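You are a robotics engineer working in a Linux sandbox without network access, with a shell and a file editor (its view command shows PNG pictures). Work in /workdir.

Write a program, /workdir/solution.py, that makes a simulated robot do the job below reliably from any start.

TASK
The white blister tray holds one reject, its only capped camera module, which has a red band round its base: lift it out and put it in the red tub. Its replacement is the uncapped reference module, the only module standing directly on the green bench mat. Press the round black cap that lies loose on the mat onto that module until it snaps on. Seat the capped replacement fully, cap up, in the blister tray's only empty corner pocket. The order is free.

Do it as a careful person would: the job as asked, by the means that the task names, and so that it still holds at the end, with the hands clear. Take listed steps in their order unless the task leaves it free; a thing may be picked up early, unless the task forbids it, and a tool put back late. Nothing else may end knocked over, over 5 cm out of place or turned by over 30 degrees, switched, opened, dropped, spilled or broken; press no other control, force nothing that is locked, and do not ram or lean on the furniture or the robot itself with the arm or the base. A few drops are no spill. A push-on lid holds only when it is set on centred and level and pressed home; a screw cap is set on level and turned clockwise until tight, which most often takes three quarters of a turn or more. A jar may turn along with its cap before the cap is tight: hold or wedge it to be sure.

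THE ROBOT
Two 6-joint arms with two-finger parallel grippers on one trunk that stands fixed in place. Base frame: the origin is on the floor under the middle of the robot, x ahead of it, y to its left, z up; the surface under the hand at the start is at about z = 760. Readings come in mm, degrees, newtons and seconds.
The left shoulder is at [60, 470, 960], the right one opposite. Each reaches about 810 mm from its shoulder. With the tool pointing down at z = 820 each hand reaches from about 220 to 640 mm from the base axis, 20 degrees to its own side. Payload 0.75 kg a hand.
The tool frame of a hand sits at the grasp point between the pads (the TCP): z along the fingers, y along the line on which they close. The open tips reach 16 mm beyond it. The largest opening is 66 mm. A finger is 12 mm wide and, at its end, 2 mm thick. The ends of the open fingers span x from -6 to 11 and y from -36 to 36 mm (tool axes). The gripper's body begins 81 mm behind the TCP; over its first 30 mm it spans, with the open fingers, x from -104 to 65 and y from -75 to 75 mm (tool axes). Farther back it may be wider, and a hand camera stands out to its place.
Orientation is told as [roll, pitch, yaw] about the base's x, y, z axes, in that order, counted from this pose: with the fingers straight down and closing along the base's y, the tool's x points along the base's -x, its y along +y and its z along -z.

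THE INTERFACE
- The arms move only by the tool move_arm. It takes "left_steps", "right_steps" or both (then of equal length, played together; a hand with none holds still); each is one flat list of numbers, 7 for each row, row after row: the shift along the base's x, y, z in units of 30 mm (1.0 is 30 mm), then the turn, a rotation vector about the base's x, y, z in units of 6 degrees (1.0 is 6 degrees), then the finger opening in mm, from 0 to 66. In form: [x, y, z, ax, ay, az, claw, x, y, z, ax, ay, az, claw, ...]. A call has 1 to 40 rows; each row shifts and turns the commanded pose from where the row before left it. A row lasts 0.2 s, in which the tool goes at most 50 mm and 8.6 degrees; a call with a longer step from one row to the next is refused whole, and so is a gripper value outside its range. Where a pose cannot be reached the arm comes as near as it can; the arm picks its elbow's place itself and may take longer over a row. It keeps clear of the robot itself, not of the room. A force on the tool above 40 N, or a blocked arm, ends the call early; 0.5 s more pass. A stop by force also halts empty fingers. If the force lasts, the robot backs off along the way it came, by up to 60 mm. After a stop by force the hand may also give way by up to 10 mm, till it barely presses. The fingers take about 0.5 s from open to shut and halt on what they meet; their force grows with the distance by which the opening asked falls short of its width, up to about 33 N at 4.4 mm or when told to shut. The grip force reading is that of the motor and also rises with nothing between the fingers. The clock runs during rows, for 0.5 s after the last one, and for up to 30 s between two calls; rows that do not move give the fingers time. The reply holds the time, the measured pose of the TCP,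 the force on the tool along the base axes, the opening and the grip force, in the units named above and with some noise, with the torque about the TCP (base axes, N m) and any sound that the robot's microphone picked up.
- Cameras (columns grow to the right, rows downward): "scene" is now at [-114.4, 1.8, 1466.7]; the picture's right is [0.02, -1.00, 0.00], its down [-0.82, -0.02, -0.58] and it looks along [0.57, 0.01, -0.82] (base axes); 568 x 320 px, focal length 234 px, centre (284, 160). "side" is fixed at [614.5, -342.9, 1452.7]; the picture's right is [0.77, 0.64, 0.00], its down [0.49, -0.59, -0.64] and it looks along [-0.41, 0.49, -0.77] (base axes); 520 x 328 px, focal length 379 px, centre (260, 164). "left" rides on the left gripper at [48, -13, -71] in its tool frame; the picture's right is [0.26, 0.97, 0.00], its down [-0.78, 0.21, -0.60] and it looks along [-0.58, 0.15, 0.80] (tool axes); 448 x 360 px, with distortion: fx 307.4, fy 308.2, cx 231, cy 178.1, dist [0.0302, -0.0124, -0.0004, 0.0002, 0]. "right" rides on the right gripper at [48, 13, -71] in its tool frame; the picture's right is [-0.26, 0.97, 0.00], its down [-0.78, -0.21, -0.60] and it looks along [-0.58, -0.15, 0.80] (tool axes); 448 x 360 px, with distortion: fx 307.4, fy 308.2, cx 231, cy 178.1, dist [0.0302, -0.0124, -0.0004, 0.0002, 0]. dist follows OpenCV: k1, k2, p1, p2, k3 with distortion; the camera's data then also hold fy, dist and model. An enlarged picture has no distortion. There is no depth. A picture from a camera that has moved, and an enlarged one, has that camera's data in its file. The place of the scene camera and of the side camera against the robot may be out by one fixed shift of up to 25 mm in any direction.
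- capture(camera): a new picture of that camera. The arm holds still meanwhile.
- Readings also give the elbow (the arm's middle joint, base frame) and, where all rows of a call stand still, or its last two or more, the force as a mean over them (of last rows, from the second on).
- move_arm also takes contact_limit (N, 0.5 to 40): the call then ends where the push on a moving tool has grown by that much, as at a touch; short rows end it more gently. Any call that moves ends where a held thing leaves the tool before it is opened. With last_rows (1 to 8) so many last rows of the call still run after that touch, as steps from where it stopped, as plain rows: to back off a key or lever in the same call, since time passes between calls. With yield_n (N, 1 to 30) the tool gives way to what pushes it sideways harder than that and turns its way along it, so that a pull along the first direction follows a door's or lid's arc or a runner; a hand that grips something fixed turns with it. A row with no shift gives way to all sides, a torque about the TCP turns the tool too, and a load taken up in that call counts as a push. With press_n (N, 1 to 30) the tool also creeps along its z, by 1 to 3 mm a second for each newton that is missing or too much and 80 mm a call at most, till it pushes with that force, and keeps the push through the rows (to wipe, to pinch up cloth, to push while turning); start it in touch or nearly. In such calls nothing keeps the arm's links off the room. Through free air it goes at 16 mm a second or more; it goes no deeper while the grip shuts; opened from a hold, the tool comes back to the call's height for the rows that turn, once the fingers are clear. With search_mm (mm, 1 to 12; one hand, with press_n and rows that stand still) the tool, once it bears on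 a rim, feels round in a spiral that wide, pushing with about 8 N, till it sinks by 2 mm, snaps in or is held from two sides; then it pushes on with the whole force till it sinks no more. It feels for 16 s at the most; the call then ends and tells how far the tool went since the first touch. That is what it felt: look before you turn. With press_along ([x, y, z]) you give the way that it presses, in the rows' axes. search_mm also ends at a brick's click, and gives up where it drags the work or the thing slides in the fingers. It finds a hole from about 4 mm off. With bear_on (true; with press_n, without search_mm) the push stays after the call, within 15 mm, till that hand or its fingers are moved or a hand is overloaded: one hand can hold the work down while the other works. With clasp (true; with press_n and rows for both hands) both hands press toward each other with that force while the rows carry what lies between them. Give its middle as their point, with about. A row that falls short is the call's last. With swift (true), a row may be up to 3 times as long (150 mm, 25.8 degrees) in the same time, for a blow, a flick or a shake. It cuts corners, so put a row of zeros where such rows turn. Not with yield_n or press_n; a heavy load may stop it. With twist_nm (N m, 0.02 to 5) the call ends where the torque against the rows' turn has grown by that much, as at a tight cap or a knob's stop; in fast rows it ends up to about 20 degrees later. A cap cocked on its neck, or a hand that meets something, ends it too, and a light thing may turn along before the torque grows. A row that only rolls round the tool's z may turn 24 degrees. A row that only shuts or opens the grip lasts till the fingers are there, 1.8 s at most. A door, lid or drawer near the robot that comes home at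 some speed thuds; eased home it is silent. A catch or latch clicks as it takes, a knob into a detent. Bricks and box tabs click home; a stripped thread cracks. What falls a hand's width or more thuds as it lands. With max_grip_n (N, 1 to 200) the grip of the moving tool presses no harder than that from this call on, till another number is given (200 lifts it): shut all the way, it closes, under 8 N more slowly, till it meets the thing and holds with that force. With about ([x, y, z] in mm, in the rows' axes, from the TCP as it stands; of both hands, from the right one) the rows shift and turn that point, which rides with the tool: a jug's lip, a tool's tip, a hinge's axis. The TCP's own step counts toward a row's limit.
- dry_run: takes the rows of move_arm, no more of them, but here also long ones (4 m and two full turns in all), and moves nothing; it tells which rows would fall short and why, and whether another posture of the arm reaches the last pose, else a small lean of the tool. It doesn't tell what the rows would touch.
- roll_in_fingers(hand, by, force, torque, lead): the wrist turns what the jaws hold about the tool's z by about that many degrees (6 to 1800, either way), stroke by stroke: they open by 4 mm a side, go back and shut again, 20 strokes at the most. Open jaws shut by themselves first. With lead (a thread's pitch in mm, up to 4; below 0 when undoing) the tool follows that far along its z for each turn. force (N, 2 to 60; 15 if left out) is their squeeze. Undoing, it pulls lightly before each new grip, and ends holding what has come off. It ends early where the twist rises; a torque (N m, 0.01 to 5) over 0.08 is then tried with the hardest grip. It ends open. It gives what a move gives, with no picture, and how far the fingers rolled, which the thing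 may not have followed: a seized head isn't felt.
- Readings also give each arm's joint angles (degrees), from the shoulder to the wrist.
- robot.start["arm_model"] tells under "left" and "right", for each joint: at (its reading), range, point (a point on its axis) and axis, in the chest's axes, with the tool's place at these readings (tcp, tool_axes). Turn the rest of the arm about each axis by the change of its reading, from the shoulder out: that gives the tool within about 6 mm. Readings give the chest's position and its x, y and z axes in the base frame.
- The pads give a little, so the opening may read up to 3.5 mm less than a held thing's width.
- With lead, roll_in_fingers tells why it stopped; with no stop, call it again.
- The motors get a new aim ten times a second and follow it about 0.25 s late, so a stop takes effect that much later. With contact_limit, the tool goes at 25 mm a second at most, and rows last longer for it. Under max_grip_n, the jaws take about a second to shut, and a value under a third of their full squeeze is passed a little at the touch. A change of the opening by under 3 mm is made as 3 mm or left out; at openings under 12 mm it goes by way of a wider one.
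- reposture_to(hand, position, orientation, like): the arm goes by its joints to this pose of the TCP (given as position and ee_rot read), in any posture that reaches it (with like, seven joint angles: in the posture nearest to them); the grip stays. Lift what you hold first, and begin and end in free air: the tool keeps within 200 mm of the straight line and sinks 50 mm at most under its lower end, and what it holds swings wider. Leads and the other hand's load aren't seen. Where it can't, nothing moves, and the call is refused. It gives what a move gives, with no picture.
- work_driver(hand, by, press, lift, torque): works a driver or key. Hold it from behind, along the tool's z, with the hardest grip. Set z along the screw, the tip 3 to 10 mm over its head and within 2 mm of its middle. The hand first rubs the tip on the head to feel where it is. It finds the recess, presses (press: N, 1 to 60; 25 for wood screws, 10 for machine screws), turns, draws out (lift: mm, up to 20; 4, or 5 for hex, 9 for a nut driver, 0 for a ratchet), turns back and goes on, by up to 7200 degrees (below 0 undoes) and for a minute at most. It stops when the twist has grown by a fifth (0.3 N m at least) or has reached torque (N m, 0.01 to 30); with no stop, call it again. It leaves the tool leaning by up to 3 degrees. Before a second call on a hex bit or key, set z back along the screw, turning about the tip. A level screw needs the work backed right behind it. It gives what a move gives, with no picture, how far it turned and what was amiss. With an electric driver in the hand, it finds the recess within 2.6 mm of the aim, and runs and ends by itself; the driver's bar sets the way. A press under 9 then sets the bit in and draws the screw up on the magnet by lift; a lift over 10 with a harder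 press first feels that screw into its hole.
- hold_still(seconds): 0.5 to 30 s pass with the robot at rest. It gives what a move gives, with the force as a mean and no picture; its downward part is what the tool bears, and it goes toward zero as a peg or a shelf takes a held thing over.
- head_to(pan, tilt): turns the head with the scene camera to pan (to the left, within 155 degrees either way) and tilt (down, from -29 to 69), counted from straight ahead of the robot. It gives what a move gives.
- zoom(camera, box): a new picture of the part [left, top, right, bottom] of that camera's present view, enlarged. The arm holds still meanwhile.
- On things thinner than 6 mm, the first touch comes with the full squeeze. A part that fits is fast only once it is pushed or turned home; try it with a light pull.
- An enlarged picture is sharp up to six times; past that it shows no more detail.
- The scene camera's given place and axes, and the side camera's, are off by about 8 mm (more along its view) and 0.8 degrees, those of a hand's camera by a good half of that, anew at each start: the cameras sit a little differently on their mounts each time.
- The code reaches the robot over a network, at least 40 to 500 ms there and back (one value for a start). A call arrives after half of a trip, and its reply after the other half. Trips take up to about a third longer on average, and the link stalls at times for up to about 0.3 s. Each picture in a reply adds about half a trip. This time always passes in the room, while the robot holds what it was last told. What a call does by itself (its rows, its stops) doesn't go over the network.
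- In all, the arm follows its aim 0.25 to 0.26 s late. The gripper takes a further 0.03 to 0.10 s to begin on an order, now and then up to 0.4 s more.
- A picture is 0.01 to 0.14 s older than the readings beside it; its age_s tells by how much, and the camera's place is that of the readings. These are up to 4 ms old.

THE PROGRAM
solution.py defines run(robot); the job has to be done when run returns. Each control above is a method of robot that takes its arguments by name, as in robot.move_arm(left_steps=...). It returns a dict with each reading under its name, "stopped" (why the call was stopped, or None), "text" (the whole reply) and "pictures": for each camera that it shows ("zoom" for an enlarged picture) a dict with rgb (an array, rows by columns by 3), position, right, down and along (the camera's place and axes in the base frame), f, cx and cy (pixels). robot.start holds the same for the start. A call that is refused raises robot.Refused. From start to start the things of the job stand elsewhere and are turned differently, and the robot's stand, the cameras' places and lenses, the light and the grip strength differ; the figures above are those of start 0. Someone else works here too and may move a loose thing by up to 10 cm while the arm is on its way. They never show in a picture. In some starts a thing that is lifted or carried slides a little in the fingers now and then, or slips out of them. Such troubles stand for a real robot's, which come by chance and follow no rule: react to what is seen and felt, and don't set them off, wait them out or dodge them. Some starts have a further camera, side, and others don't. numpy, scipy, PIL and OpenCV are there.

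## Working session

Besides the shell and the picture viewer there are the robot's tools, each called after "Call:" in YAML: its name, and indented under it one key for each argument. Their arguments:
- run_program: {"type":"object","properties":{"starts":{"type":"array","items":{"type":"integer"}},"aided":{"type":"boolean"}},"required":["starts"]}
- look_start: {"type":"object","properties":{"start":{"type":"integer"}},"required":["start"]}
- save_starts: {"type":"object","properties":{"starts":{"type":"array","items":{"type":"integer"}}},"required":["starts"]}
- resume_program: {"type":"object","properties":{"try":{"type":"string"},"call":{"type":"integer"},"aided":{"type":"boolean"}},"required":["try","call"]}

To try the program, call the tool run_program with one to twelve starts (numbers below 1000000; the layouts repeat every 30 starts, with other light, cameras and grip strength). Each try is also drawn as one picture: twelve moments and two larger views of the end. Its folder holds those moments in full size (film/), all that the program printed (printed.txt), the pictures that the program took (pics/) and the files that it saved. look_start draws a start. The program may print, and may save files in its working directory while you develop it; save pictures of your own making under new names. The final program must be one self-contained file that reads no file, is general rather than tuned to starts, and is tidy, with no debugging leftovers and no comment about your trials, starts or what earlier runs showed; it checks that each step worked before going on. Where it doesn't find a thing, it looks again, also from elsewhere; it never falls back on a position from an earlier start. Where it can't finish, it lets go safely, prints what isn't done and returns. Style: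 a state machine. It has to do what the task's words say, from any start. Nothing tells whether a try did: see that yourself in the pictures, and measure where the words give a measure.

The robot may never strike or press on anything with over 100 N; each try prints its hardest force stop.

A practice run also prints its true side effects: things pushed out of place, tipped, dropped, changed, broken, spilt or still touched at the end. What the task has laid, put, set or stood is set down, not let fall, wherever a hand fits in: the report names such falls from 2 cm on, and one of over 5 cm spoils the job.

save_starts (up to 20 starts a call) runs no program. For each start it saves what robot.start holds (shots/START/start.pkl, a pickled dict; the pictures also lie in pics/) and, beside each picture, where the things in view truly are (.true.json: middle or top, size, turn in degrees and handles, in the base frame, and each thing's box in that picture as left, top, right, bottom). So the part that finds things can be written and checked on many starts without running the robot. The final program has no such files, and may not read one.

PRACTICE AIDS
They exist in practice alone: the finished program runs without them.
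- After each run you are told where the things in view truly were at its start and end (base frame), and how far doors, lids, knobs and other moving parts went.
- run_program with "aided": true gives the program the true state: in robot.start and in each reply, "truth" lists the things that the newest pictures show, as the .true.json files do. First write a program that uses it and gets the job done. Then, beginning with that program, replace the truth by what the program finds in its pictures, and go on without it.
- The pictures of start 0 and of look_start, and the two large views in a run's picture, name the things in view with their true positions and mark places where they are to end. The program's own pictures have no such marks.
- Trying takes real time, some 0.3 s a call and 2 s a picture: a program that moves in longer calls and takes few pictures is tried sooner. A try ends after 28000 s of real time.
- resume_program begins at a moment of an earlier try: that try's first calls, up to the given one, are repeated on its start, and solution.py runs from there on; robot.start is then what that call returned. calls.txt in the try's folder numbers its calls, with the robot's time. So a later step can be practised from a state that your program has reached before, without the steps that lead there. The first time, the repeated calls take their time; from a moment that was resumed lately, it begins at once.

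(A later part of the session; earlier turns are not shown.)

```bash
cd /workdir; cat src/90_job*
```

```text
# ---------------------------------------------------------------------------
# The job
# ---------------------------------------------------------------------------

class State(enum.Enum):
    SURVEY = enum.auto()
    PICK_UP = enum.auto()
    PRESS_CAP = enum.auto()
    SEAT = enum.auto()
    DISCARD = enum.auto()
    SET_ASIDE = enum.auto()
    RECOVER = enum.auto()
    LET_GO = enum.auto()
    FINISH = enum.auto()
    DONE = enum.auto()


AFTER_SETBACK = {State.SURVEY: State.SURVEY, State.RECOVER: State.LET_GO, State.LET_GO: State.SURVEY}
MOST_SURVEYS = 28
UNREADABLE = (ValueError, IndexError, cv2.error)    # from a picture that shows nothing of what is fitted to it


class Job:
    """Caps the replacement, seats it and discards the reject. Every carry starts from a new survey,
    which also shows whether the one before has worked."""

    def __init__(self, robot):
        self.robot = robot
        self.troubles = (Setback, robot.Refused, *UNREADABLE)
        self.hands = [Hand(robot, side) for side in ("left", "right")]
        self.survey = self.first_survey = None
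        self.surveys = self.blind_surveys = 0
        self.goal_pocket = self.reject_pocket = self.module = None
        self.shape = self.thing = self.route = self.delivery = None
        self.lost_at, self.searched = None, []
        self.snapped = self.seated = self.discarded = False

    @property
    def hand(self):
        return self.route.hand

    def run(self):
        steps = {State.SURVEY: self.look_over, State.PICK_UP: self.pick_up, State.PRESS_CAP: self.press_cap,
                 State.SEAT: self.seat, State.DISCARD: self.discard, State.SET_ASIDE: self.set_aside,
                 State.RECOVER: self.recover, State.LET_GO: self.let_go, State.FINISH: self.finish}
        state = State.SURVEY
        while state is not State.DONE:
            print(f"== {state.name} t={max(h.reply['time'] for h in self.hands):.0f}"); self.robot.tag = state.name  #dbg
            try:
                state = steps[state]()
            except self.troubles as trouble:
                if isinstance(trouble, UNREADABLE): print(traceback.format_exc())  #dbg
                print(f"{state.name}: {trouble}")
                self.blind_surveys += state is State.SURVEY
                state = AFTER_SETBACK.get(state, State.RECOVER)

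    # Looking over the bench and choosing the next carry

    def look_over(self):
        self.surveys += 1
        if self.surveys > MOST_SURVEYS:
            return State.FINISH
        for hand in self.hands:
            if hand.cap_sound == "pop" and not self.seated:
                self.snapped, self.lost_at = False, at_height(hand.tool.origin - hand.shift, BENCH_Z)
            hand.cap_sound = None
            hand.park()
        aim = HEAD_AIMS[self.blind_surveys % len(HEAD_AIMS)]
        self.survey = survey = Survey(self.robot, aim, [CAPPED] if self.snapped else [CAP, MODULE], self.first_survey)
        if self.first_survey is None:
            self.read_tray()
        if not self.snapped:
            return self.plan_capping()
        self.discarded = (survey.pockets.is_empty(self.reject_pocket) and (self.seated or self.discarded)
                          and any(survey.in_tub(thing.foot) for thing in survey.things))
        if self.discarded or not self.seated:
            self.seated = survey.shows_seated(self.goal_pocket)
        if not self.seated:
            return self.plan_seating()
        return State.FINISH if self.discarded else self.plan_discarding()

    def read_tray(self):
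        """Notes the empty corner pocket and the reject's pocket."""
        pockets = self.survey.pockets
        corners = [corner for corner in itertools.product((0, ROWS - 1), (0, COLUMNS - 1)) if pockets.is_empty(corner)]
        filled = [pocket for pocket in np.ndindex(ROWS, COLUMNS) if not pockets.is_empty(pocket)]
        filled.sort(key=pockets.cap_grey, reverse=True)
        print("  greys", [round(float(pockets.cap_grey(p)), 2) for p in filled[:3]])  #dbg
        capped = next((pocket for pocket in filled[:3] if self.survey.shows_seated(pocket)), None)
        if len(corners) != 1 or capped is None:
            raise OutOfSight("the tray does not show one empty corner and a capped module")
        self.first_survey, self.goal_pocket, self.reject_pocket = self.survey, corners[0], capped

    def whereabouts(self, shape, things):
        """The likeliest place of a part that a hand has not yet searched in vain."""
        known = [thing for thing in things if thing.shape is shape]
        unclear = [thing for thing in things if thing.shape is None]
        guesses = [self.survey.tub.origin] if self.survey.tub and not self.discarded else []
        if self.lost_at is not None:
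            unclear.sort(key=lambda thing: flat_distance(thing.foot, self.lost_at))
            guesses.insert(0, self.lost_at)
        for thing in known + unclear + [Thing(place, seen=False) for place in guesses]:
            if all(flat_distance(thing.foot, place) > 15 for place in self.searched):
                return thing
        self.searched = []
        raise OutOfSight(f"the {shape.name} is not in sight")

    def plan_capping(self):
        things = self.survey.things
        module = next((thing for thing in things if thing.shape is MODULE), None)
        if module is None and self.lost_at is not None and self.module:
            module = self.module    # the cap may lie on it or in front of it
        elif module is None:
            return self.clear_away(self.whereabouts(MODULE, things))
        elif self.lost_at is None and self.is_cramped(module.foot):
            return self.clear_away(module)
        self.module = module
        return self.carry(CAP, self.whereabouts(CAP, things), module.foot, State.PRESS_CAP)

    def is_cramped(self, place):
        return upright_route(self.hands, place, place, self.survey).cost > CRAMPED_COST

    def plan_seating(self):
        survey = self.survey
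        things = [thing for thing in survey.things if not (self.discarded and survey.in_tub(thing.foot))]
        return self.carry(CAPPED, self.whereabouts(CAPPED, things), survey.pocket_floor(self.goal_pocket), State.SEAT)

    def plan_discarding(self):
        survey = self.survey
        if survey.tub is None:
            raise OutOfSight("the tub is not in sight")
        replacement = survey.pocket_floor(self.goal_pocket)
        things = [thing for thing in survey.things if flat_distance(thing.foot, replacement) > 22]
        if not survey.pockets.is_empty(self.reject_pocket):
            things.insert(0, Thing(survey.pocket_floor(self.reject_pocket), CAPPED))
        return self.carry(CAPPED, self.whereabouts(CAPPED, things), survey.tub.origin, State.DISCARD)

    def clear_away(self, module):
        """Plans to stand the uncapped module on open ground, where it can be capped."""
        self.shape, self.thing = MODULE, module
        self.follow(route_aside(self.hands, module.foot, UP, self.survey), State.SET_ASIDE)
        return State.PICK_UP

    def carry(self, shape, thing, end, delivery):
        self.shape, self.thing = shape, thing
        route, direct = plan_route(self.hands, thing.foot, end, self.survey)
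        self.follow(route, delivery if direct else State.SET_ASIDE)
        return State.PICK_UP

    def follow(self, route, delivery):
        if route.cost == np.inf:
            self.searched.append(self.thing.foot)
            raise Setback(f"no hand can carry the {self.shape.name} from {np.round(self.thing.foot)}")
        self.route, self.delivery = route, delivery
        print("route", route.hand.side, round(route.cost, 1), delivery.name, [(round(route.hand.reach(s.place)), round(s.yaw - route.hand.bearing(s.place)), s.tilt) for s in (route.start, route.end)], round(route.lean))  #dbg

    # Carrying

    def pick_up(self):
        self.searched.append(self.thing.foot)
        pose, place = self.locate(self.thing)
        if not stands(pose) or flat_distance(place, self.thing.foot) > 25:
            pose, place = self.approach_anew(pose, at_height(place, BENCH_Z))
        self.searched = []
        sunk = np.clip(self.survey.tray.origin[2] - place[2], 0, POCKET_DEPTH) if self.survey.at_tray(place) else 0.0
        self.hand.take(self.shape, pose, self.route.start, sunk)
        self.lost_at = None
        if self.delivery in (State.PRESS_CAP, State.SEAT) and self.hand.bears_module() != self.snapped:
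            self.snapped, self.lost_at = not self.snapped, at_height(place, BENCH_Z)
            raise Setback("the cap is fast on the module" if self.snapped else "the cap has come off the module")
        return self.delivery

    def locate(self, thing):
        """The part's pose as the hand sees it, and the place of its underside in the survey."""
        self.hand.opening = FULL_OPENING
        pose = self.hand.seek_part(self.shape, thing, self.route.start.axes, self.survey)
        place = self.shape.underside(pose) - self.hand.shift
        if flat_distance(place, self.survey.pocket_floor(self.goal_pocket if self.seated else self.reject_pocket)) < 8:
            raise OutOfSight(f"what the hand sees is not the {self.shape.name} that it seeks")
        return pose, place

    def approach_anew(self, pose, place):
        """Plans afresh for a part that has fallen over or stands elsewhere, and locates it again from there."""
        hand, end, survey = self.hand, self.route.end.place, self.survey
        if self.delivery is State.DISCARD:
            route = free_route(hand, place, pose.up, [end], survey, 0.0)
        else:
            route = upright_route([hand], place, end, survey) if stands(pose) else Route()
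        if route.cost < 2 * EASY_COST:
            self.follow(route, self.delivery)
        else:
            self.follow(route_aside(self.hands, place, pose.up, survey), State.SET_ASIDE)
        if self.hand is not hand:
            hand.park()
        second_pose, second_place = self.locate(Thing(place))
        if angle_between(pose.up, second_pose.up) > 30 or flat_distance(place, second_place) > 40:
            raise Setback(f"two looks at the {self.shape.name} do not agree")
        return second_pose, second_place

    def press_cap(self):
        hand = self.hand
        axes, up = hand.turned_to(self.route.end)
        module, level = hand.seek_part(MODULE, self.module, axes, self.survey, up), swing(UP, up)
        frame = yawed(hand.bearing(module.origin))  #dbg

        def measure():
            nonlocal module
            apart = np.linalg.norm(hand.held.origin - module.origin)
            view = hand.look((hand.held.origin + module.origin) / 2 + UP * 5, 22 + 0.28 * apart)
            cap = hand.see_load(view)
            seen = track(hand.past_hand(view), module_edges, Pose(module.origin, level), 0.5)
            if seen is None:
                raise OutOfSight("the module is no longer where it was")
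            module = seen
            print("  press", frame.T @ level @ module.to_local(cap.origin), frame.T @ (cap.up - module.up), track.share, self.robot.rel())  #dbg
            return cap, module.carry(Pose(UP * MODULE_HEIGHT))

        def go_home(cap, top):
            deeper = cap.origin - top.up * (top.to_local(cap.origin)[2] + 5.5)
            hand.travel([hand.aimed(cap, Pose(deeper, top.axes), True)], 5)
            return is_within(*measure(), 3.0)

        hand.set_opening(0, max_grip_n=HARDEST_GRIP)
        if not hand.insert(measure, go_home, CAP_LEAN):
            raise Setback("the cap does not go over the module")
        hand.push(-module.up)
        self.snapped = hand.cap_sound == "snap"
        if not self.snapped:
            print("PRESS_CAP: the cap was not heard to snap on")
            self.lost_at = self.module.foot
        hand.let_go()
        return State.SURVEY

    def seat(self):
        hand, surveyed, place = self.hand, self.survey.tray, self.route.end.place
        axes, _ = hand.turned_to(self.route.end)
        tray = hand.seek(place, axes, lambda view, _: hand.spot_tray(view, surveyed, place), "tray", 38)
        frame = yawed(hand.bearing(place))  #dbg

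        def measure():
            nonlocal tray
            module = hand.see_load()
            seen = track_tray(hand.past_hand(hand.look()), tray)
            if seen is None:
                raise OutOfSight("the tray is no longer where it was")
            tray = seen
            print("  seat", frame.T @ tray.axes @ tray.carry(Pose(pocket_centre(*self.goal_pocket))).to_local(module.origin), frame.T @ (module.up - tray.up), track.share, self.robot.rel("fourth end pocket", "reference module"))  #dbg
            return module, tray.carry(Pose(pocket_centre(*self.goal_pocket)))

        def go_home(_, pocket):
            hand.lower_until_borne(pocket.up, POCKET_DEPTH + 2)
            return is_within(*measure(), POCKET_DEPTH - 2.5)

        if not hand.insert(measure, go_home, 0.0):
            raise Setback("the replacement does not go into the pocket")
        hand.let_go()
        return State.SURVEY

    def discard(self):
        axes, _ = self.hand.turned_to(self.route.end)
        self.hand.set_down(self.hand.seek_tub(self.survey.tub, axes).origin, axes, upright=False)
        return State.SURVEY

    def set_aside(self):
        axes, _ = self.hand.turned_to(self.route.end)
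        self.hand.set_down(self.route.end.place + self.hand.shift, axes, upright=True)
        return State.SURVEY

    # After a setback, and at the end

    def recover(self):
        """Stands what is still held on a free spot of the mat, or else where it was taken from."""
        hand = self.hand
        if hand.load:
            hand.set_opening(0)
        if hand.load and hand.width > 15:
            here, stance = hand.tool.origin - hand.shift, hand.load.stance
            ends = [Stance(spot, hand.bearing(spot) + stance.yaw - hand.bearing(stance.place), stance.tilt)
                    for spot in sorted(self.survey.free_spots(), key=lambda spot: flat_distance(spot, here))[:30]]
            ends = [end for end in ends if strain(hand, end) < CRAMPED_COST] or [stance]
            self.route.end = min(ends, key=lambda end: strain(hand, end) + flat_distance(end.place, here) / 50)
            hand.rise(max(0.0, CARRY_HEIGHT + hand.load.ground - hand.load.shape.underside(hand.held)[2]))
            return self.set_aside()
        return State.LET_GO

    def let_go(self):
        """Lowers what may still be held, opens the fingers and lifts them clear."""
        hand = self.hand
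        if hand.load:
            self.lost_at = at_height(hand.tool.origin - hand.shift, BENCH_Z)
        if hand.load and hand.width > 15:
            with contextlib.suppress(*self.troubles):
                hand.lower_until_borne(UP, CARRY_HEIGHT + 20)
        if hand.load or hand.tool.origin[2] < BENCH_Z + 100:
            hand.let_go()
        return State.SURVEY

    def finish(self):
        for hand in self.hands:
            with contextlib.suppress(*self.troubles):
                hand.park()
        steps = {"the cap is not snapped onto the replacement": self.snapped,
                 "the replacement is not seated in the corner pocket": self.seated,
                 "the reject is not in the tub": self.discarded}
        left = [step for step, done in steps.items() if not done]
        print("Not done: " + "; ".join(left) if left else "The job is done.")
        return State.DONE


def run(robot):
    Job(robot).run()
```

```bash
cd /workdir; cat src/70_hand.py
```

```text
# ---------------------------------------------------------------------------
# What a hand can do
# ---------------------------------------------------------------------------

CARRY_HEIGHT = 46.0         # of a load's underside above the mat
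APPROACH_OPENING = 38.0
HALF_TIP = 5.08             # half the width of a fingertip
LIGHT_GRIP, HOLDING_GRIP, HARDEST_GRIP = 5.0, 12.0, 200.0
ENTRY_DEPTH = 3.4           # of the first, gentle step into a mouth
ENTRY_ATTEMPTS = 9
MOST_ROLLING = 62.0         # degrees of lean from which a part can still be rolled upright
PUSH_FORCES = (3, 6, 9, 12, 15)
CAP_LEAN = 8.0              # degrees, as the cap goes over the module's barrel


@dataclass
class Stance:
    """How the tool stands at a place on the bench."""
    place: np.ndarray
    yaw: float
    tilt: float

    @property
    def axes(self):
        return tool_pose(self.yaw, self.tilt)


@dataclass
class Load:
    """What a hand holds, and how things stood as it took hold."""
    shape: Shape
    pose: Pose          # from the hand's camera
    stance: Stance
    axes: np.ndarray    # of the tool
    level: np.ndarray   # the part's axis, which is the mat's normal if it stood upright
    ground: float       # the height of its lowest point


def is_within(part, mouth, depth, lean=9.0):
    """Whether a part has gone into a mouth by that depth, and leans no more than so many degrees."""
    x, y, z = mouth.to_local(part.origin)
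    return z < -depth and math.hypot(x, y) < 3.5 and angle_between(part.up, mouth.up) < lean


def grip_height(shape, pose):
    """Where along its axis a part is gripped: near the end that is uppermost."""
    if pose.up[2] < -0.35:
        return 2.8 if shape is CAP else 5.2
    return 4.7 if shape is CAP else shape.height - 6.3


class Hand(Arm):
    """An arm that steers by its camera. Its poses are as read from the motors, so they are
    a little off, but the fingers and the things that they go to are off alike."""

    def __init__(self, robot, side):
        super().__init__(robot, side)
        self.sign = 1 if side == "left" else -1
        self.calibrated = False
        self.shift = np.zeros(3)    # from where the survey has a thing to where this hand sees it
        self.load = None

    # Places and ways

    @property
    def camera(self):
        return self.camera_at(self.tool).pose

    @property
    def held(self):
        return self.camera.carry(self.load.pose)

    def reach(self, point):
        return flat_distance(point, self.kin.shoulder)

    def bearing(self, point):
        return math.degrees(math.atan2(*(point - self.kin.shoulder)[1::-1]))

    def slant(self, point):
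        """The way in for each mm of descent, along which none of the big joints turns back."""
        return yawed(self.bearing(point)) @ np.array([0.45, 0.2, -1.0])

    def park(self):
        """Goes out of the head camera's sight, and unwinds the wrist if it has flipped over."""
        yaw = -25 * self.sign
        rest = Pose((250, 380 * self.sign, 980), tool_pose(yaw, 0))
        if abs(self.q[3]) > 100:
            self.rise(max(0.0, BENCH_Z + 150 - self.tool.origin[2]))
            self.read(self.robot.reposture_to(hand=self.side, position=rest.origin.tolist(), orientation=[0, 0, yaw],
                                              like=self.robot.start[self.side + "_joint angles"]))
            self.command = self.q.copy()
        if np.linalg.norm(rest.origin - self.tool.origin) > 35:
            self.go(rest, within=30, pace=35)

    def rise(self, height):
        """Goes straight up, or up the slant if the arm is at full stretch."""
        try:
            self.go(self.tool.moved(UP * height), within=12, pace=12)
        except OutOfReach:
            self.go(self.tool.moved(-self.slant(self.tool.origin) * height), within=12, pace=12)

    def face(self, point, axes, distance):
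        """Goes to where the camera has the point in view, clear of the fingers."""
        camera = self.camera_at(Pose((0, 0, 0), axes)).pose
        sight = unit(camera.carry(self.fingers).to_world(TIP + (18, 0, 0)) - camera.origin)
        self.go(Pose(point - camera.origin - sight * distance, axes), within=12)

    def turned_to(self, stance):
        """The tool's axes for a stance, and the axis that the load then has."""
        spin = stance.axes @ self.load.stance.axes.T
        return spin @ self.load.axes, spin @ self.load.level

    def over(self, point, axes, height):
        """The tool's pose that has the load's underside at a height above the ground at a point."""
        load = Pose((0, 0, 0), axes).carry(self.tool.relative(self.held))
        return Pose(at_height(point, self.load.ground + height) - self.load.shape.underside(load), axes)

    def hover(self, point, axes, short):
        """Carries the load, low over the bench, to so many mm short of a point."""
        self.go(self.over(point - yawed(self.bearing(point)) @ (short, 10, 0), axes, CARRY_HEIGHT), within=8, pace=16)

    def aimed(self, handle, target, turning):
        """The tool's pose that brings a handle, which rides with it, onto a target."""
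        spin = swing(handle.up, target.up) if turning else np.eye(3)
        return Pose(target.origin + spin @ (self.tool.origin - handle.origin), spin @ self.tool.axes)

    def close_in(self, handle, target, measure, heights):
        """Brings a handle down the slant toward a target, through the heights. `measure` looks
        afresh and gives both their poses; the last ones are returned."""
        way = self.slant(target.origin)
        self.go(self.aimed(handle, target, True).moved(-way * 40))
        self.go(self.aimed(*measure(), True).moved(-way * 29), within=8, pace=8)
        for height in heights:
            self.advance(self.aimed(*measure(), False).origin - way * height)
        return measure()

    # Seeing

    def past_hand(self, view):
        """The picture less what the fingers and their load cover."""
        fingers = view.pose.carry(self.fingers)
        solids = [fingers.to_world(corners) for corners in finger_solids(self.width)]
        if self.load:
            solids.append(view.pose.carry(self.load.pose).to_world(self.load.shape.hull * (1.08, 1.08, 1)))
        return view.without(solids)

    def wide_view(self):
        """A whole picture from the hand. The first good one also tells where the fingers truly are."""
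        view = self.look()
        if not self.calibrated:
            fingers, share = fit_fingers(view, view.pose.carry(self.mount), self.width)
            print(self.side, "fingers", round(share, 2), self.mount.relative(view.pose.relative(fingers)).origin)  #dbg
            if share > 0.7:
                self.fingers, self.calibrated = view.pose.relative(fingers), True
        return self.past_hand(view)

    def seek(self, place, axes, finder, name, short=26):
        """Looks at a place of the survey, then round it, until the finder has a pose."""
        expected = place + self.shift
        outward = yawed(self.bearing(place))[:, 0]
        for distance, beyond in ((230, 0), (290, -70), (290, 70)):
            try:
                if self.load:
                    self.hover(expected, axes, short - beyond / 3)
                else:
                    self.face(expected + UP * 8 + outward * beyond, axes, distance)
            except OutOfReach:
                continue
            view = self.wide_view()
            found = finder(view, expected) if self.calibrated else None
            if found is not None:
                return found
        raise OutOfSight(f"the {self.side} hand does not see the {name}")

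    def spot_tray(self, view, tray, place):
        """The tray as this hand sees it, or None; the shift is noted for a place on it."""
        pose, share = find_tray(view, tray.moved(self.shift), 60, 3.0)
        print("  tray", pose.origin, pose.up, recounted.scores, round(share, 2))  #dbg
        if share < 0.58:
            return None
        self.note_shift(place, pose.to_world(tray.to_local(place)))
        return pose

    def seek_part(self, shape, thing, axes, survey, up=UP):
        """The pose of a part at or near a thing of the survey. An empty hand finds it however it lies."""
        at_tray, in_tub = survey.at_tray(thing.foot, 20), thing.seen and survey.in_tub(thing.foot)

        def finder(view, expected):
            if at_tray:
                tray = self.spot_tray(view, survey.tray, thing.foot)
                if tray is None:
                    return None
                spots, level = [tray.to_world(survey.tray.to_local(thing.foot)) + UP * 12], tray.axes
            else:
                ground, level = Ground(view, expected + UP * 8, 60 if in_tub else 150), swing(UP, up)
                spots = [spot for spot in ground.small_things(in_tub) if not survey.at_tray(spot - self.shift, -5)]
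                spots.sort(key=lambda spot: flat_distance(spot, expected) - 80 * ground.is_solid(spot))
            for spot in spots[:3]:
                near = self.past_hand(self.look(spot, 33))
                pose = find_standing(near, shape, spot, level)
                if pose is None and not self.load:
                    pose = find_fallen(near, shape, spot, at_tray)
                if pose is not None:
                    return pose
            return None

        pose = self.seek(thing.foot, axes, finder, shape.name)
        if thing.shape and stands(pose) and not at_tray:
            self.note_shift(thing.foot, shape.underside(pose))
        return pose

    def seek_tub(self, tub, axes):
        """The tub's foot. Where it is not as the survey had it, a second look has to agree."""
        def finder(view, expected):
            return find_tub(view, Pose(at_height(expected, self.load.ground), tub.axes), 130, 6.0)

        for _ in range(4):
            seen = self.seek(tub.origin, axes, finder, "tub", 48)
            if flat_distance(seen.origin, tub.origin + self.shift) < 18:
                return seen
            tub = Pose(seen.origin - self.shift, yawed(seen.yaw))
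        raise OutOfSight("the looks at the tub do not agree")

    def note_shift(self, surveyed, seen):
        if flat_distance(surveyed + self.shift, seen) < 50:
            self.shift = seen - surveyed

    def see_load(self, view=None):
        """Fits an upright load again, since it may slide in the fingers."""
        view = view or self.look(self.held.to_world(self.load.shape.middle), 26)
        pose = track(view, self.load.shape.standing, view.pose.carry(self.load.pose), 3.0, (-7, 0, 7))
        if pose is None:
            raise OutOfSight(f"the {self.load.shape.name} is not seen in the {self.side} hand")
        self.load.pose = view.pose.relative(pose)
        return pose

    def bears_module(self):
        """Whether the reference module hangs under the cap that is held; the load is noted accordingly."""
        view = self.look(self.held.to_world(UP * (self.load.shape.height - 14)), 28)
        top = self.see_load(view).carry(Pose(UP * self.load.shape.height))
        module = top.carry(Pose(-UP * CAPPED.height))
        share = fit_edges(view, seen_by(view, band_edges), module, (1.0, 0.7, 0.5), 0.3, 1.0, 6.0)[1]
        print("  band", round(share, 2), "grip", self.fingers.relative(view.pose.relative(top.carry(Pose(-UP * CAP.height)))).origin, round(angle_between(top.up, self.load.level)), self.width)  #dbg
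        self.load.shape = REPLACEMENT if share > 0.35 else CAP
        self.load.pose = view.pose.relative(top.carry(Pose(-UP * self.load.shape.height)))
        return self.load.shape is REPLACEMENT

    # Taking and leaving

    def take(self, shape, pose, stance, sunk):
        """Takes hold of a part, which may be sunk in a pocket by so many mm, and lifts it."""
        upright, grip = stands(pose), Pose(UP * grip_height(shape, pose))
        room = (pose.to_world(grip.origin) - shape.underside(pose))[2] - sunk - 0.5
        room, tilt = min(room, 4.7 if abs(pose.up[2]) > 0.9 else 7.0), math.radians(abs(stance.tilt))
        overlap = max(1.0, (room - HALF_TIP * math.sin(tilt)) / math.cos(tilt))
        x, _, z = stance.axes.T @ (UP if upright else pose.up)
        pinch = Pose(TIP - UP * overlap, turn((0, math.atan2(x, z), 0)))

        def poses():
            return self.camera.carry(self.fingers).carry(pinch), pose.carry(grip)

        def measure():
            nonlocal pose
            view = self.look(pose.to_world(shape.middle), 30)
            if upright:
                pose = track(view, shape.standing, pose, 2.0)
            else:
                pose = track(self.past_hand(view), shape.edges_for(pose), pose, 4.0, least=0.38)
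            if pose is None:
                raise OutOfSight(f"the {shape.name} is no longer where it was")
            print("  take", self.camera.carry(self.fingers).to_local(pose.carry(grip).origin) - pinch.origin, pose.up, track.share)  #dbg
            return poses()

        self.opening = APPROACH_OPENING
        handle, target = self.close_in(*poses(), measure, (20, 10))
        for _ in range(2):
            self.advance(self.aimed(handle, target, False).origin)
            handle, target = measure()
            miss = np.abs(self.tool.axes.T @ (target.origin - handle.origin))
            if (miss < (2.5, 4, 1.5)).all() or miss.max() > 7:
                break
        if not (miss < (4, 5, 3.5)).all():
            raise Setback(f"the fingers do not get round the {shape.name}")
        load = Load(shape, self.camera.relative(pose), stance, self.tool.axes, pose.up, shape.underside(pose)[2])
        self.set_opening(0, max_grip_n=HOLDING_GRIP)
        self.set_opening(0)
        self.load = load
        self.check_hold()
        self.rise(CARRY_HEIGHT)
        self.check_hold()

    def check_hold(self):
        if not 17 < self.width < 29:
            raise Setback(f"the {self.side} fingers are {self.width:.0f} mm apart, which is no part's width")

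    def lower_until_borne(self, up, most):
        """Goes down in short steps until the tool no longer follows. Tells whether it came to rest."""
        last_step, least_push = np.inf, np.inf
        for _ in range(int(most / 3.5) + 2):
            before = self.tool.origin[2]
            self.sink(-up * 3.5)
            step, push = before - self.tool.origin[2], self.force[2]
            print("  lower", round(step, 1), self.force)  #dbg
            if step + last_step < 3.2 or (step < 2.8 and push > least_push + 3.2):
                return True
            last_step, least_push = step, min(least_push, push)
        return False

    def roll_upright(self):
        """Rolls a load that rests on its edge over on to its foot. It pivots between the fingers."""
        part, axle = self.held, self.camera.carry(self.fingers).to_world(TIP - UP * 3)
        way, hull = -unit(part.up * (1, 1, 0)), part.to_world(self.load.shape.hull) - axle
        angles = np.radians(np.arange(0, angle_between(part.up, UP) - 15, 12))
        heights = np.array([-(hull @ turn(np.cross(UP, way) * angle).T)[:, 2].min() for angle in angles])
        shifts = np.outer(np.cumsum(heights) * math.radians(12) * 1.4, way) + np.outer(heights - heights[0] - 3, UP)
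        print("  roll", round(angle_between(part.up, UP)), way, heights)  #dbg
        self.set_opening(0, max_grip_n=LIGHT_GRIP)
        self.travel([self.tool.moved(shift) for shift in shifts], 4)

    def set_down(self, point, axes, upright):
        """Sets the load on the mat or on the tub's floor, whose height is known roughly."""
        goal, way = self.over(point, axes, 0), self.slant(point)
        self.go(goal.moved(-way * CARRY_HEIGHT), within=8, pace=16)
        self.travel([goal.moved(-way * 24)], 8)
        self.advance(goal.origin - way * 9)
        if self.tool.origin[2] > goal.origin[2] + 18:
            raise Setback("something is in the way where the load was to be set down")
        if not self.lower_until_borne(UP, 40):
            raise Setback("nothing bears the load where it was to be set down")
        if upright and 35 < angle_between(self.held.up, UP) < MOST_ROLLING + 10:
            self.roll_upright()
        self.let_go()

    def let_go(self):
        self.load = None
        self.set_opening(APPROACH_OPENING)
        self.rise(CARRY_HEIGHT + 12)

    # Fitting together

    def enter(self, measure, aim, lean):
        """Leads the load a little way into a mouth, so gently that a miss does no harm. Its leading edge
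        is raised by `lean` degrees. Returns by how much the tool missed its last step, or None if it
        was not lined up for that step."""
        def leaning():
            load, mouth = measure()
            back = turn(unit(np.cross(UP, self.slant(mouth.origin))) * math.radians(lean))
            return Pose(load.origin, back @ load.axes), mouth

        load, mouth = self.close_in(*leaning(), leaning, (20, 11, 5))
        gap = mouth.origin + aim - load.origin
        height = -gap @ mouth.up
        outward, sideways, _ = yawed(self.bearing(mouth.origin)).T @ (gap + height * mouth.up) / max(height, 1.0)
        if not (0.05 < outward < 0.95 and -0.1 < sideways < 0.65):
            return None
        goal = self.tool.origin + gap * (1 + ENTRY_DEPTH / max(height, 1.0))
        self.advance(goal)
        return self.tool.origin - goal

    def insert(self, measure, go_home, lean):
        """Tries again and again to enter a mouth and to go home in it, and tells whether that worked.
        `measure` gives the poses of the load and of the mouth."""
        for attempt in range(ENTRY_ATTEMPTS):
            miss = self.enter(measure, yawed(137.5 * attempt)[:, 0] * 0.2 * math.sqrt(attempt), lean)
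            if miss is not None and miss[2] < 1.8:
                with contextlib.suppress(OutOfSight):
                    load, mouth = measure()
                    if is_within(load, mouth, 0.8, 9 + lean) and go_home(load, mouth):
                        return True
            self.rise(26)
        return False

    def push(self, way):
        """Presses along a way, harder and harder until the cap snaps on, then eases off."""
        start, rest = self.q.copy(), self.command.copy()
        for force in PUSH_FORCES:
            self.play(list(np.linspace(self.command, self.lean(rest + self.q - start, way * force), 4)[[1, 2, 3, 3]]))
            print("  push", force, self.tool.origin, self.force, self.cap_sound)  #dbg
            if self.cap_sound == "snap":
                break
        self.play(list(np.linspace(self.command, self.q, 6)[1:]))
```

```bash
cd /workdir; cat src/80_plan.py src/60_survey.py
```

```text
# ---------------------------------------------------------------------------
# Choosing the hand and its stance
# ---------------------------------------------------------------------------

TILTS = range(12, 41, 4)                        # for fitting parts together
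YAW_OFFSETS = (0, -15, 15, -30, 30, -45, 45, -60, 60)
LEANS = range(-26, 31, 8)                       # for moving and turning parts
WIDE_OFFSETS = (0, -30, 30, -60, 60, -90, 90)
MOST_RIGHTING = 54.0                            # degrees by the wrist; the rest is done by rolling
EASY_COST, CRAMPED_COST = 4.0, 18.0

FINGER_POINTS = np.concatenate([np.linspace(corners[k], corners[k + 4], 12)
                                for corners in finger_solids(APPROACH_OPENING) for k in range(4)])
SIGHT_POINTS = np.linspace(TIP + (14, 0, 6), (48, 0, -71), 12)
BODY_POINTS = np.array([(x, y, -81) for x in (-104, -62, -20, 22, 65) for y in range(-75, 76, 30)]
                       + [(62, y, -58) for y in (-30, 0, 30)])


@dataclass
class Route:
    """Which hand carries a part, and how it stands at both ends."""
    cost: float = np.inf
    hand: Hand = None
    start: Stance = None
    end: Stance = None
    lean: float = 0.0       # of the part at the end


def cheapest(routes):
    return min(routes, key=lambda route: route.cost, default=Route())


def strain(hand, stance):
    """How awkward a stance is for the arm: near full stretch, or with the wrist nearly straight or at its stop."""
    bearing = hand.bearing(stance.place)
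    base = hand.kin.home[0] + hand.kin.axes[0, 2] * (bearing - hand.bearing(hand.kin.tcp))
    cost = 0.0
    for height in (20, 90):
        pose = Pose(stance.place + UP * height - stance.axes @ TIP, stance.axes)
        q = hand.kin.inverse(pose, (base, 35, 100, 0, 45, stance.yaw - bearing))
        if q is None or q[4] < 6 or (q < hand.kin.low + 8).any() or (q > hand.kin.high - 8).any():
            return np.inf
        cost += (max(0.0, 62 - q[2]) / 12) ** 2 + (max(0.0, 18 - q[4]) / 8) ** 2
    return cost


def crowding(stance, obstacles, survey):
    """How near the hand comes to the obstacles, and how low its body hangs over other things on the bench."""
    points = (np.concatenate([BODY_POINTS, FINGER_POINTS, SIGHT_POINTS]) - TIP) @ stance.axes.T + stance.place + UP * 4
    body = points[:len(BODY_POINTS)]
    cost = (np.max(BENCH_Z + 105 - body[survey.over_clutter(body), 2], initial=0.0) / 14) ** 2
    for box, size, height in obstacles:
        local = box.to_local(points)
        gaps = np.c_[np.abs(local[:, :2]) - size / 2, local[:, 2] - height]
        gap, body_gap = gaps.max(1).min(), (gaps[:len(body)] - (15, 15, 0)).max(1).min()
        cost += (max(0.0, 10 - gap) / 8) ** 2 + 8 * (gap < 0.5) + (max(0.0, 20 - body_gap) / 6) ** 2
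    return cost


def best_stance(hand, places, tilt, survey):
    """Cost and stance for working at the first of the places with that tilt."""
    obstacles, best = survey.obstacles(*places), (np.inf, None)
    for offset in YAW_OFFSETS:
        stance = Stance(places[0], hand.bearing(places[0]) + offset, tilt)
        cost = (offset / 30) ** 2 + crowding(stance, obstacles, survey)
        if cost < best[0]:
            best = min(best, (cost + strain(hand, stance), stance), key=lambda choice: choice[0])
    return best


def upright_route(hands, start, end, survey):
    """The easiest way for one hand to carry a part upright and to fit it at the end."""
    routes = []
    for hand, tilt in itertools.product(hands, TILTS):
        if max(hand.reach(start), hand.reach(end)) < 740:
            first_cost, first = best_stance(hand, [start], tilt, survey)
            last_cost, last = best_stance(hand, [end, start], tilt, survey)
            routes.append(Route(first_cost + last_cost + ((tilt - 20) / 12) ** 2, hand, first, last))
    return cheapest(routes)


def free_route(hand, start, up, ends, survey, righting):
    """The easiest way to take a part whose axis is `up` and to leave it at one of the ends.
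    `righting` is the cost of each degree by which it then leans more than it need."""
    def rated(places, offsets):
        obstacles = survey.obstacles(*places)
        for offset, tilt in itertools.product(offsets, LEANS):
            stance = Stance(places[0], hand.bearing(places[0]) + offset, tilt)
            cost = (offset / 70) ** 2 + ((tilt - 16) / 40) ** 2
            yield cost + crowding(stance, obstacles, survey) + strain(hand, stance), offset, stance

    offsets, unavoidable = WIDE_OFFSETS, max(0.0, angle_between(up, UP) - MOST_RIGHTING)
    if math.hypot(up[0], up[1]) > 0.26:
        heading = math.degrees(math.atan2(up[1], up[0])) - hand.bearing(start)
        offsets = [offset for offset in (wrapped(heading), wrapped(heading + 180)) if abs(offset) < 135]
    lasts = [last for end in ends for last in rated([end, start], WIDE_OFFSETS)]
    routes = []
    for first_cost, first_offset, first in rated([start], offsets):
        lean = math.degrees(math.atan2(up @ yawed(first.yaw)[:, 0], up[2])) + first.tilt
        for last_cost, last_offset, last in lasts:
            if abs(last_offset - first_offset) <= 95:
                left = abs(wrapped(lean - last.tilt))
                cost = first_cost + last_cost + righting * max(0.0, left - unavoidable)
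                routes.append(Route(cost, hand, first, last, left))
    return cheapest(routes)


def handy_spots(hands, start, survey):
    """A few free spots that the hands reach with ease, not far from the start."""
    def effort(spot):
        return max(abs(hand.reach(spot) - 470) for hand in hands) + 0.15 * flat_distance(spot, start)

    return sorted(survey.free_spots(), key=effort)[:12:4]


def nearest(hands, place):
    return min(hands, key=lambda hand: hand.reach(place))


def route_aside(hands, start, up, survey):
    """The way to stand a part on open ground, as nearly upright as a hand can turn it. If it will
    still fall over, it is best left near an arm, whose wrist has more freedom there."""
    routes = []
    for hand in hands:
        for spot in handy_spots([hand], start, survey) + handy_spots(hands, start, survey)[:2]:
            route = free_route(hand, start, up, [spot], survey, 0.25)
            if route.lean > MOST_ROLLING:
                route.cost += 4 + max(0.0, nearest(hands, spot).reach(spot) - 470) / 8
            routes.append(route)
    return cheapest(routes)


def plan_route(hands, start, end, survey):
    """The route to the end, or to a free spot from where it is reached more easily. Tells which of the two it is."""
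    best = direct = upright_route(hands, start, end, survey)
    total, giver, taker = direct.cost, nearest(hands, start), nearest(hands, end)
    for spot in handy_spots([giver, taker], start, survey) if direct.cost > EASY_COST else ():
        first = free_route(giver, start, UP, [spot], survey, 0.25)
        cost = first.cost + upright_route(hands, spot, end, survey).cost + 3
        if cost < total:
            best, total = first, cost
    return best, best is direct


# ---------------------------------------------------------------------------
# The survey with the head camera
# ---------------------------------------------------------------------------

WORK_MIDDLE = np.array([430.0, 30.0, BENCH_Z])
FARTHEST = 650.0
HEAD_AIMS = [(0, 50), (14, 46), (-14, 54)]


@dataclass
class Thing:
    foot: np.ndarray
    shape: Shape = None     # if it is seen to stand upright
    seen: bool = True       # or else it is only a place to look at


def within(box, size, points, margin=0.0):
    return (np.abs(box.to_local(points)[..., :2]) < size / 2 + margin).all(-1)


class Survey:
    """What the head camera shows of the tray, the tub and loose parts of the given shapes,
    with the mat at BENCH_Z."""

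    def __init__(self, robot, aim, shapes, first):
        self.robot, self.lift = robot, 0.0
        robot.head_to(pan=aim[0], tilt=aim[1])
        self.whole = View(robot.capture(camera="scene")["pictures"]["scene"])
        self.tray, self.pockets = self.see_tray(first.tray.yaw if first else 0.0)
        area = self.look(WORK_MIDDLE, 240).without([self.tray.to_world(box_corners(TRAY_SIZE + 3, -TRAY_HEIGHT))])
        self.tub = find_tub(area, Pose(WORK_MIDDLE), 330, 0.1)
        self.ground = Ground(area, WORK_MIDDLE + UP * 8, 400)
        if not self.ground.mat.any():
            raise OutOfSight("the mat is not in sight")
        self.mat_edge = np.percentile(self.ground.points[self.ground.mat][:, 0], 1)
        self.clutter = self.see_clutter()
        spots = [spot for spot in self.ground.small_things()
                 if self.mat_edge < spot[0] < FARTHEST and not self.in_tub(spot) and self.ground.is_solid(spot)]
        self.things = self.identify(spots[:6], shapes)
        self.things += [Thing(at_height(spot, BENCH_Z)) for spot in self.ground.small_things(True) if self.in_tub(spot)]
        for spot in self.pockets.darkened(first.pockets)[:3] if first else ():
            self.things.append(Thing(at_height(spot, BENCH_Z)))
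        print("survey", self.tray.origin, self.tub and self.tub.origin, *[f'{t.shape and t.shape.name}{t.foot[:2].round().astype(int)}' for t in self.things])  #dbg

    def look(self, point, radius):
        """An enlarged picture round a point."""
        box = self.whole.box_round(point - UP * self.lift, radius)
        view = View(self.robot.zoom(camera="scene", box=box)["pictures"]["zoom"])
        return view.placed(view.pose.moved(UP * self.lift))

    def see_tray(self, usual_yaw):
        """The tray's top and its picture. Its size also tells how high the camera truly is."""
        top, whole = WORK_MIDDLE + UP * TRAY_HEIGHT, self.whole
        for _ in range(3):
            rough, _ = rough_tray(whole, top, 340, range(-90, 90, 6))
            view = self.look(rough.origin, 175)
            for yaw in (rough.yaw, rough.yaw + 90):
                yaw = usual_yaw + (yaw - usual_yaw + 90) % 180 - 90
                tray, share = find_tray(view, Pose(rough.origin, yawed(yaw)), 70, 0.3)
                if share > 0.7:
                    self.lift = top[2] - tray.origin[2]
                    return Pose(at_height(tray.origin, top[2]), yawed(tray.yaw)), TrayPicture(view, tray)
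            whole = whole.without([rough.to_world(box_corners(TRAY_SIZE * 0.8, 0))])
        raise OutOfSight("the blister tray is not in sight")

    def see_clutter(self):
        """Where other things stand on the bench."""
        points = self.ground.points
        other = (self.ground.share(self.ground.mat, 20) < 0.15) & (points[..., 0] > self.mat_edge + 60)
        return other & ~self.at_tray(points, 20) & ~self.in_tub(points, 30)

    def identify(self, spots, shapes):
        """The things at the spots. Each shape in turn goes to the one that it fits best."""
        things, views = [Thing(at_height(spot, BENCH_Z)) for spot in spots], [self.look(spot, 30) for spot in spots]
        for shape in shapes:
            fits = [(k, *fit_part(view, shape.standing, Pose(spot - shape.middle), 9, 0, 0.3))
                    for k, (spot, view) in enumerate(zip(spots, views)) if things[k].shape is None]
            k, pose, share = max(fits, key=lambda fit: fit[2], default=(0, None, 0.0))
            print("  identify", shape.name, [(spots[f[0]][:2], round(f[2], 2)) for f in fits])  #dbg
            if share > (0.45 if shape is MODULE else 0.62):
                things[k] = Thing(slid_to_height(views[k], pose.origin, BENCH_Z), shape)
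        return things

    def shows_seated(self, pocket):
        """Whether a capped module stands on the floor of a pocket."""
        if self.pockets.is_empty(pocket):
            return False
        floor = self.pocket_floor(pocket)
        view = self.look(floor + UP * 18, 30)
        pose, share = fit_part(view, CAPPED.standing, Pose(floor), 6, 0, 0.3)
        top = slid_to_height(view, pose.to_world(UP * CAPPED.height), floor[2] + CAPPED.height)
        print("  seated?", pocket, round(share, 2), top - floor)  #dbg
        return share > 0.55 and flat_distance(top, floor) < 3.5

    def pocket_floor(self, pocket):
        return self.tray.to_world(pocket_centre(*pocket) - UP * POCKET_DEPTH)

    def at_tray(self, points, margin=0.0):
        return within(self.tray, TRAY_SIZE, points, margin)

    def in_tub(self, points, margin=0.0):
        return within(self.tub, TUB_SIZE, points, margin) if self.tub else np.zeros(points.shape[:-1], bool)

    def over_clutter(self, points):
        cells = ((points - self.ground.points[0, 0])[:, :2] / self.ground.step).astype(int)
        return self.clutter[tuple(np.clip(cells, 0, len(self.clutter) - 1).T)]

    def obstacles(self, *places):
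        """Boxes (pose of the foot, size, height) round all but the things at the places, the first of
        which is where the hand is to work."""
        boxes = [(Pose(thing.foot), np.full(2, 24.0), 23.0) for thing in self.things
                 if all(flat_distance(thing.foot, place) > 18 for place in places) and not self.at_tray(thing.foot)]
        if not self.at_tray(places[0]):
            foot = self.tray.moved(-UP * TRAY_HEIGHT)
            boxes += [(foot, TRAY_SIZE, TRAY_HEIGHT), (foot, TRAY_SIZE - 22, CAPPED.height)]
        for axis, side in itertools.product((0, 1), (-1, 1)) if self.tub else ():
            out = np.eye(3)[axis]
            wall = self.tub.carry(Pose(out * side * TUB_SIZE[axis] / 2))
            boxes.append((wall, np.where(out[:2], 2.0, TUB_SIZE), TUB_HEIGHT))
        return boxes

    def free_spots(self):
        """Places with bare mat all round, well away from the bench's edge."""
        clear = (self.ground.share(self.ground.mat, 55) > 0.985) & (self.ground.points[..., 0] > self.mat_edge + 80)
        return self.ground.points[::14, ::14][clear[::14, ::14]] - UP * 8
```

View /workdir/runs/037_start21/film.png

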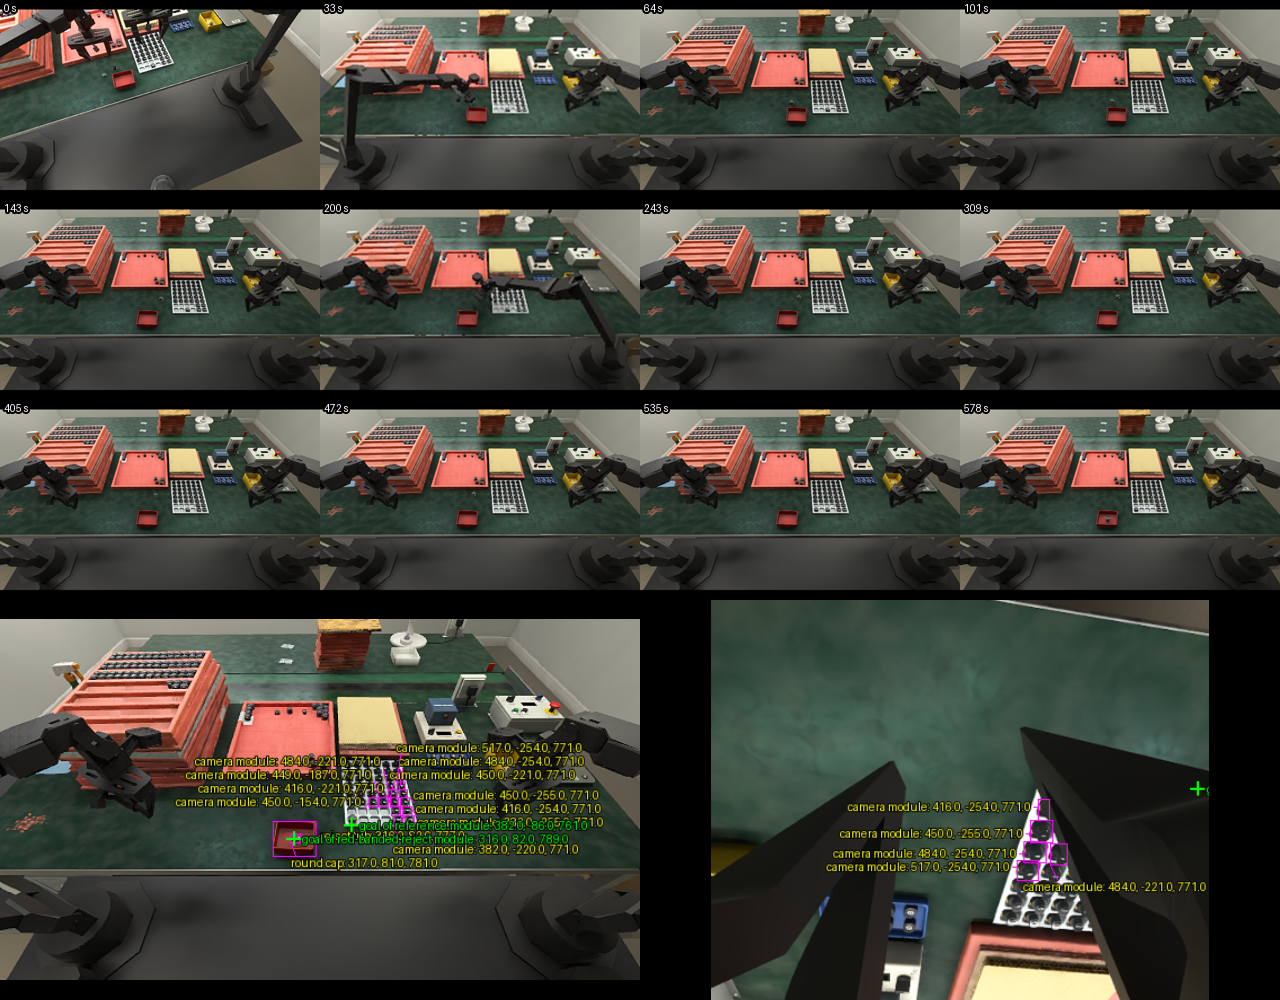

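```bash
cd /workdir; ls runs/037_start21/pics | grep png | tr '\n' ' ' | cut -c1-6000; echo; sed -n 1,260p runs/037_start21/calls.txt | cut -c1-110 | awk 'NR>120' | head -150
```

```text
000_left.png 000_right.png 000_scene.png 000_side.png 005_scene.png 006_zoom.png 007_zoom.png 008_zoom.png 009_zoom.png 010_zoom.png 014_left.png 015_zoom.png 017_zoom.png 020_zoom.png 022_zoom.png 024_zoom.png 026_zoom.png 031_zoom.png 034_left.png 036_left.png 038_left.png 039_zoom.png 042_zoom.png 044_zoom.png 046_zoom.png 049_zoom.png 051_zoom.png 053_zoom.png 055_zoom.png 058_zoom.png 069_scene.png 070_zoom.png 071_zoom.png 072_zoom.png 076_left.png 077_zoom.png 079_zoom.png 082_zoom.png 084_zoom.png 086_zoom.png 088_zoom.png 100_scene.png 101_zoom.png 102_zoom.png 103_zoom.png 106_left.png 107_zoom.png 109_zoom.png 111_zoom.png 113_zoom.png 116_zoom.png 118_zoom.png 135_scene.png 136_zoom.png 137_zoom.png 138_zoom.png 139_zoom.png 143_right.png 145_right.png 146_zoom.png 150_zoom.png 152_zoom.png 154_zoom.png 156_zoom.png 158_zoom.png 165_scene.png 166_zoom.png 167_zoom.png 168_zoom.png 171_right.png 172_zoom.png 176_zoom.png 178_zoom.png 180_zoom.png 182_zoom.png 184_zoom.png 193_scene.png 194_zoom.png 195_zoom.png 196_zoom.png 199_right.png 200_zoom.png 202_zoom.png 205_zoom.png 207_zoom.png 209_zoom.png 211_zoom.png 220_scene.png 221_zoom.png 222_zoom.png 223_zoom.png 226_right.png 227_zoom.png 229_zoom.png 232_zoom.png 234_zoom.png 236_zoom.png 238_zoom.png 247_scene.png 248_zoom.png 249_zoom.png 250_zoom.png 253_right.png 254_zoom.png 256_zoom.png 258_zoom.png 260_zoom.png 263_zoom.png 265_zoom.png 274_scene.png 275_zoom.png 276_zoom.png 277_zoom.png 280_right.png 281_zoom.png 284_zoom.png 286_zoom.png 288_zoom.png 291_zoom.png 293_zoom.png 299_scene.png 300_zoom.png 301_zoom.png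 302_zoom.png 305_right.png 306_zoom.png 308_zoom.png 310_zoom.png 312_zoom.png 314_zoom.png 316_zoom.png 325_scene.png 326_zoom.png 327_zoom.png 328_zoom.png 331_right.png 332_zoom.png 334_zoom.png 336_zoom.png 338_zoom.png 340_zoom.png 342_zoom.png 351_scene.png 352_zoom.png 353_zoom.png 354_zoom.png 357_right.png 358_zoom.png 360_zoom.png 362_zoom.png 364_zoom.png 366_zoom.png 368_zoom.png 377_scene.png 378_zoom.png 379_zoom.png 380_zoom.png 383_right.png 384_zoom.png 387_zoom.png 389_zoom.png 391_zoom.png 393_zoom.png 395_zoom.png 397_zoom.png 406_scene.png 407_zoom.png 408_zoom.png 409_zoom.png 412_left.png 413_zoom.png 415_zoom.png 417_zoom.png 419_zoom.png 421_zoom.png 423_zoom.png 427_zoom.png 431_left.png 432_zoom.png 433_left.png 435_zoom.png 436_left.png 438_zoom.png 439_left.png 441_zoom.png 442_left.png 444_zoom.png 445_left.png 447_zoom.png 448_left.png 450_zoom.png 451_left.png 453_zoom.png 454_left.png 456_zoom.png 457_left.png 459_zoom.png 460_left.png 462_zoom.png 463_left.png 465_zoom.png 466_left.png 468_zoom.png 469_left.png 472_zoom.png 473_left.png 479_scene.png 480_zoom.png 481_zoom.png 482_zoom.png 484_right.png 485_zoom.png 487_zoom.png 489_zoom.png 491_zoom.png 493_zoom.png 495_zoom.png 500_right.png 511_scene.png 512_zoom.png 513_zoom.png 514_zoom.png 

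121 151.2 s move_arm
122 151.3 s capture
123 154.2 s move_arm
124 154.3 s capture
125 154.8 s zoom
126 158.6 s move_arm
127 159.6 s move_arm
128 159.7 s zoom
129 161.7 s move_arm
130 161.8 s zoom
131 163.1 s move_arm
132 163.2 s zoom
133 164.5 s move_arm
134 164.6 s zoom
135 165.9 s move_arm
136 165.9 s zoom
137 169.8 s move_arm
138 171.2 s move_arm
139 173.4 s move_arm
140 177.4 s move_arm
141 178.5 s head_to
142 178.6 s capture
143 178.9 s zoom
144 179.5 s zoom
145 180.0 s zoom
146 185.4 s move_arm
147 186.4 s move_arm
148 186.5 s capture
149 186.7 s zoom
150 189.4 s move_arm
151 190.4 s move_arm
152 190.4 s zoom
153 191.7 s move_arm
154 191.8 s zoom
155 192.9 s move_arm
156 193.0 s zoom
157 194.3 s move_arm
158 194.4 s zoom
159 195.7 s move_arm
160 195.8 s zoom
161 199.0 s move_arm
162 200.2 s move_arm
163 201.4 s move_arm
164 203.2 s move_arm
165 205.4 s move_arm
166 209.4 s move_arm
167 210.5 s head_to
168 210.6 s capture
169 211.0 s zoom
170 211.6 s zoom
171 212.1 s zoom
172 217.5 s move_arm
173 218.5 s move_arm
174 218.6 s capture
175 218.8 s zoom
176 221.7 s move_arm
177 221.7 s zoom
178 223.6 s move_arm
179 223.7 s zoom
180 225.0 s move_arm
181 225.1 s zoom
182 226.4 s move_arm
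183 226.5 s zoom
184 227.8 s move_arm
185 227.8 s zoom
186 231.3 s move_arm
187 232.5 s move_arm
188 233.7 s move_arm
189 236.0 s move_arm
190 238.2 s move_arm
191 242.2 s move_arm
192 243.3 s head_to
193 243.4 s capture
194 243.7 s zoom
195 244.2 s zoom
196 244.8 s zoom
197 250.4 s move_arm
198 251.4 s move_arm
199 251.5 s capture
200 251.7 s zoom
201 254.4 s move_arm
202 254.5 s zoom
203 256.4 s move_arm
204 256.5 s zoom
205 257.8 s move_arm
206 257.9 s zoom
207 259.2 s move_arm
208 259.2 s zoom
209 260.6 s move_arm
210 260.6 s zoom
211 265.5 s move_arm
212 266.7 s move_arm
213 267.9 s move_arm
214 269.7 s move_arm
215 271.9 s move_arm
216 275.9 s move_arm
217 277.0 s head_to
218 277.1 s capture
219 277.5 s zoom
220 278.1 s zoom
221 278.6 s zoom
222 284.3 s move_arm
223 285.3 s move_arm
224 285.4 s capture
225 285.5 s zoom
226 288.3 s move_arm
227 288.4 s zoom
228 289.6 s move_arm
229 289.7 s zoom
230 291.0 s move_arm
231 291.1 s zoom
232 292.4 s move_arm
233 292.5 s zoom
234 293.8 s move_arm
235 293.9 s zoom
236 297.8 s move_arm
237 298.9 s move_arm
238 300.1 s move_arm
239 302.0 s move_arm
240 304.2 s move_arm
241 308.2 s move_arm
242 309.3 s head_to
243 309.4 s capture
244 309.7 s zoom
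245 310.3 s zoom
246 310.8 s zoom
247 316.6 s move_arm
248 317.6 s move_arm
249 317.7 s capture
250 317.8 s zoom
251 320.6 s move_arm
252 321.6 s move_arm
253 321.7 s zoom
254 323.0 s move_arm
255 323.1 s zoom
256 324.3 s move_arm
257 324.5 s zoom
258 325.8 s move_arm
259 325.9 s zoom
260 327.2 s move_arm
```

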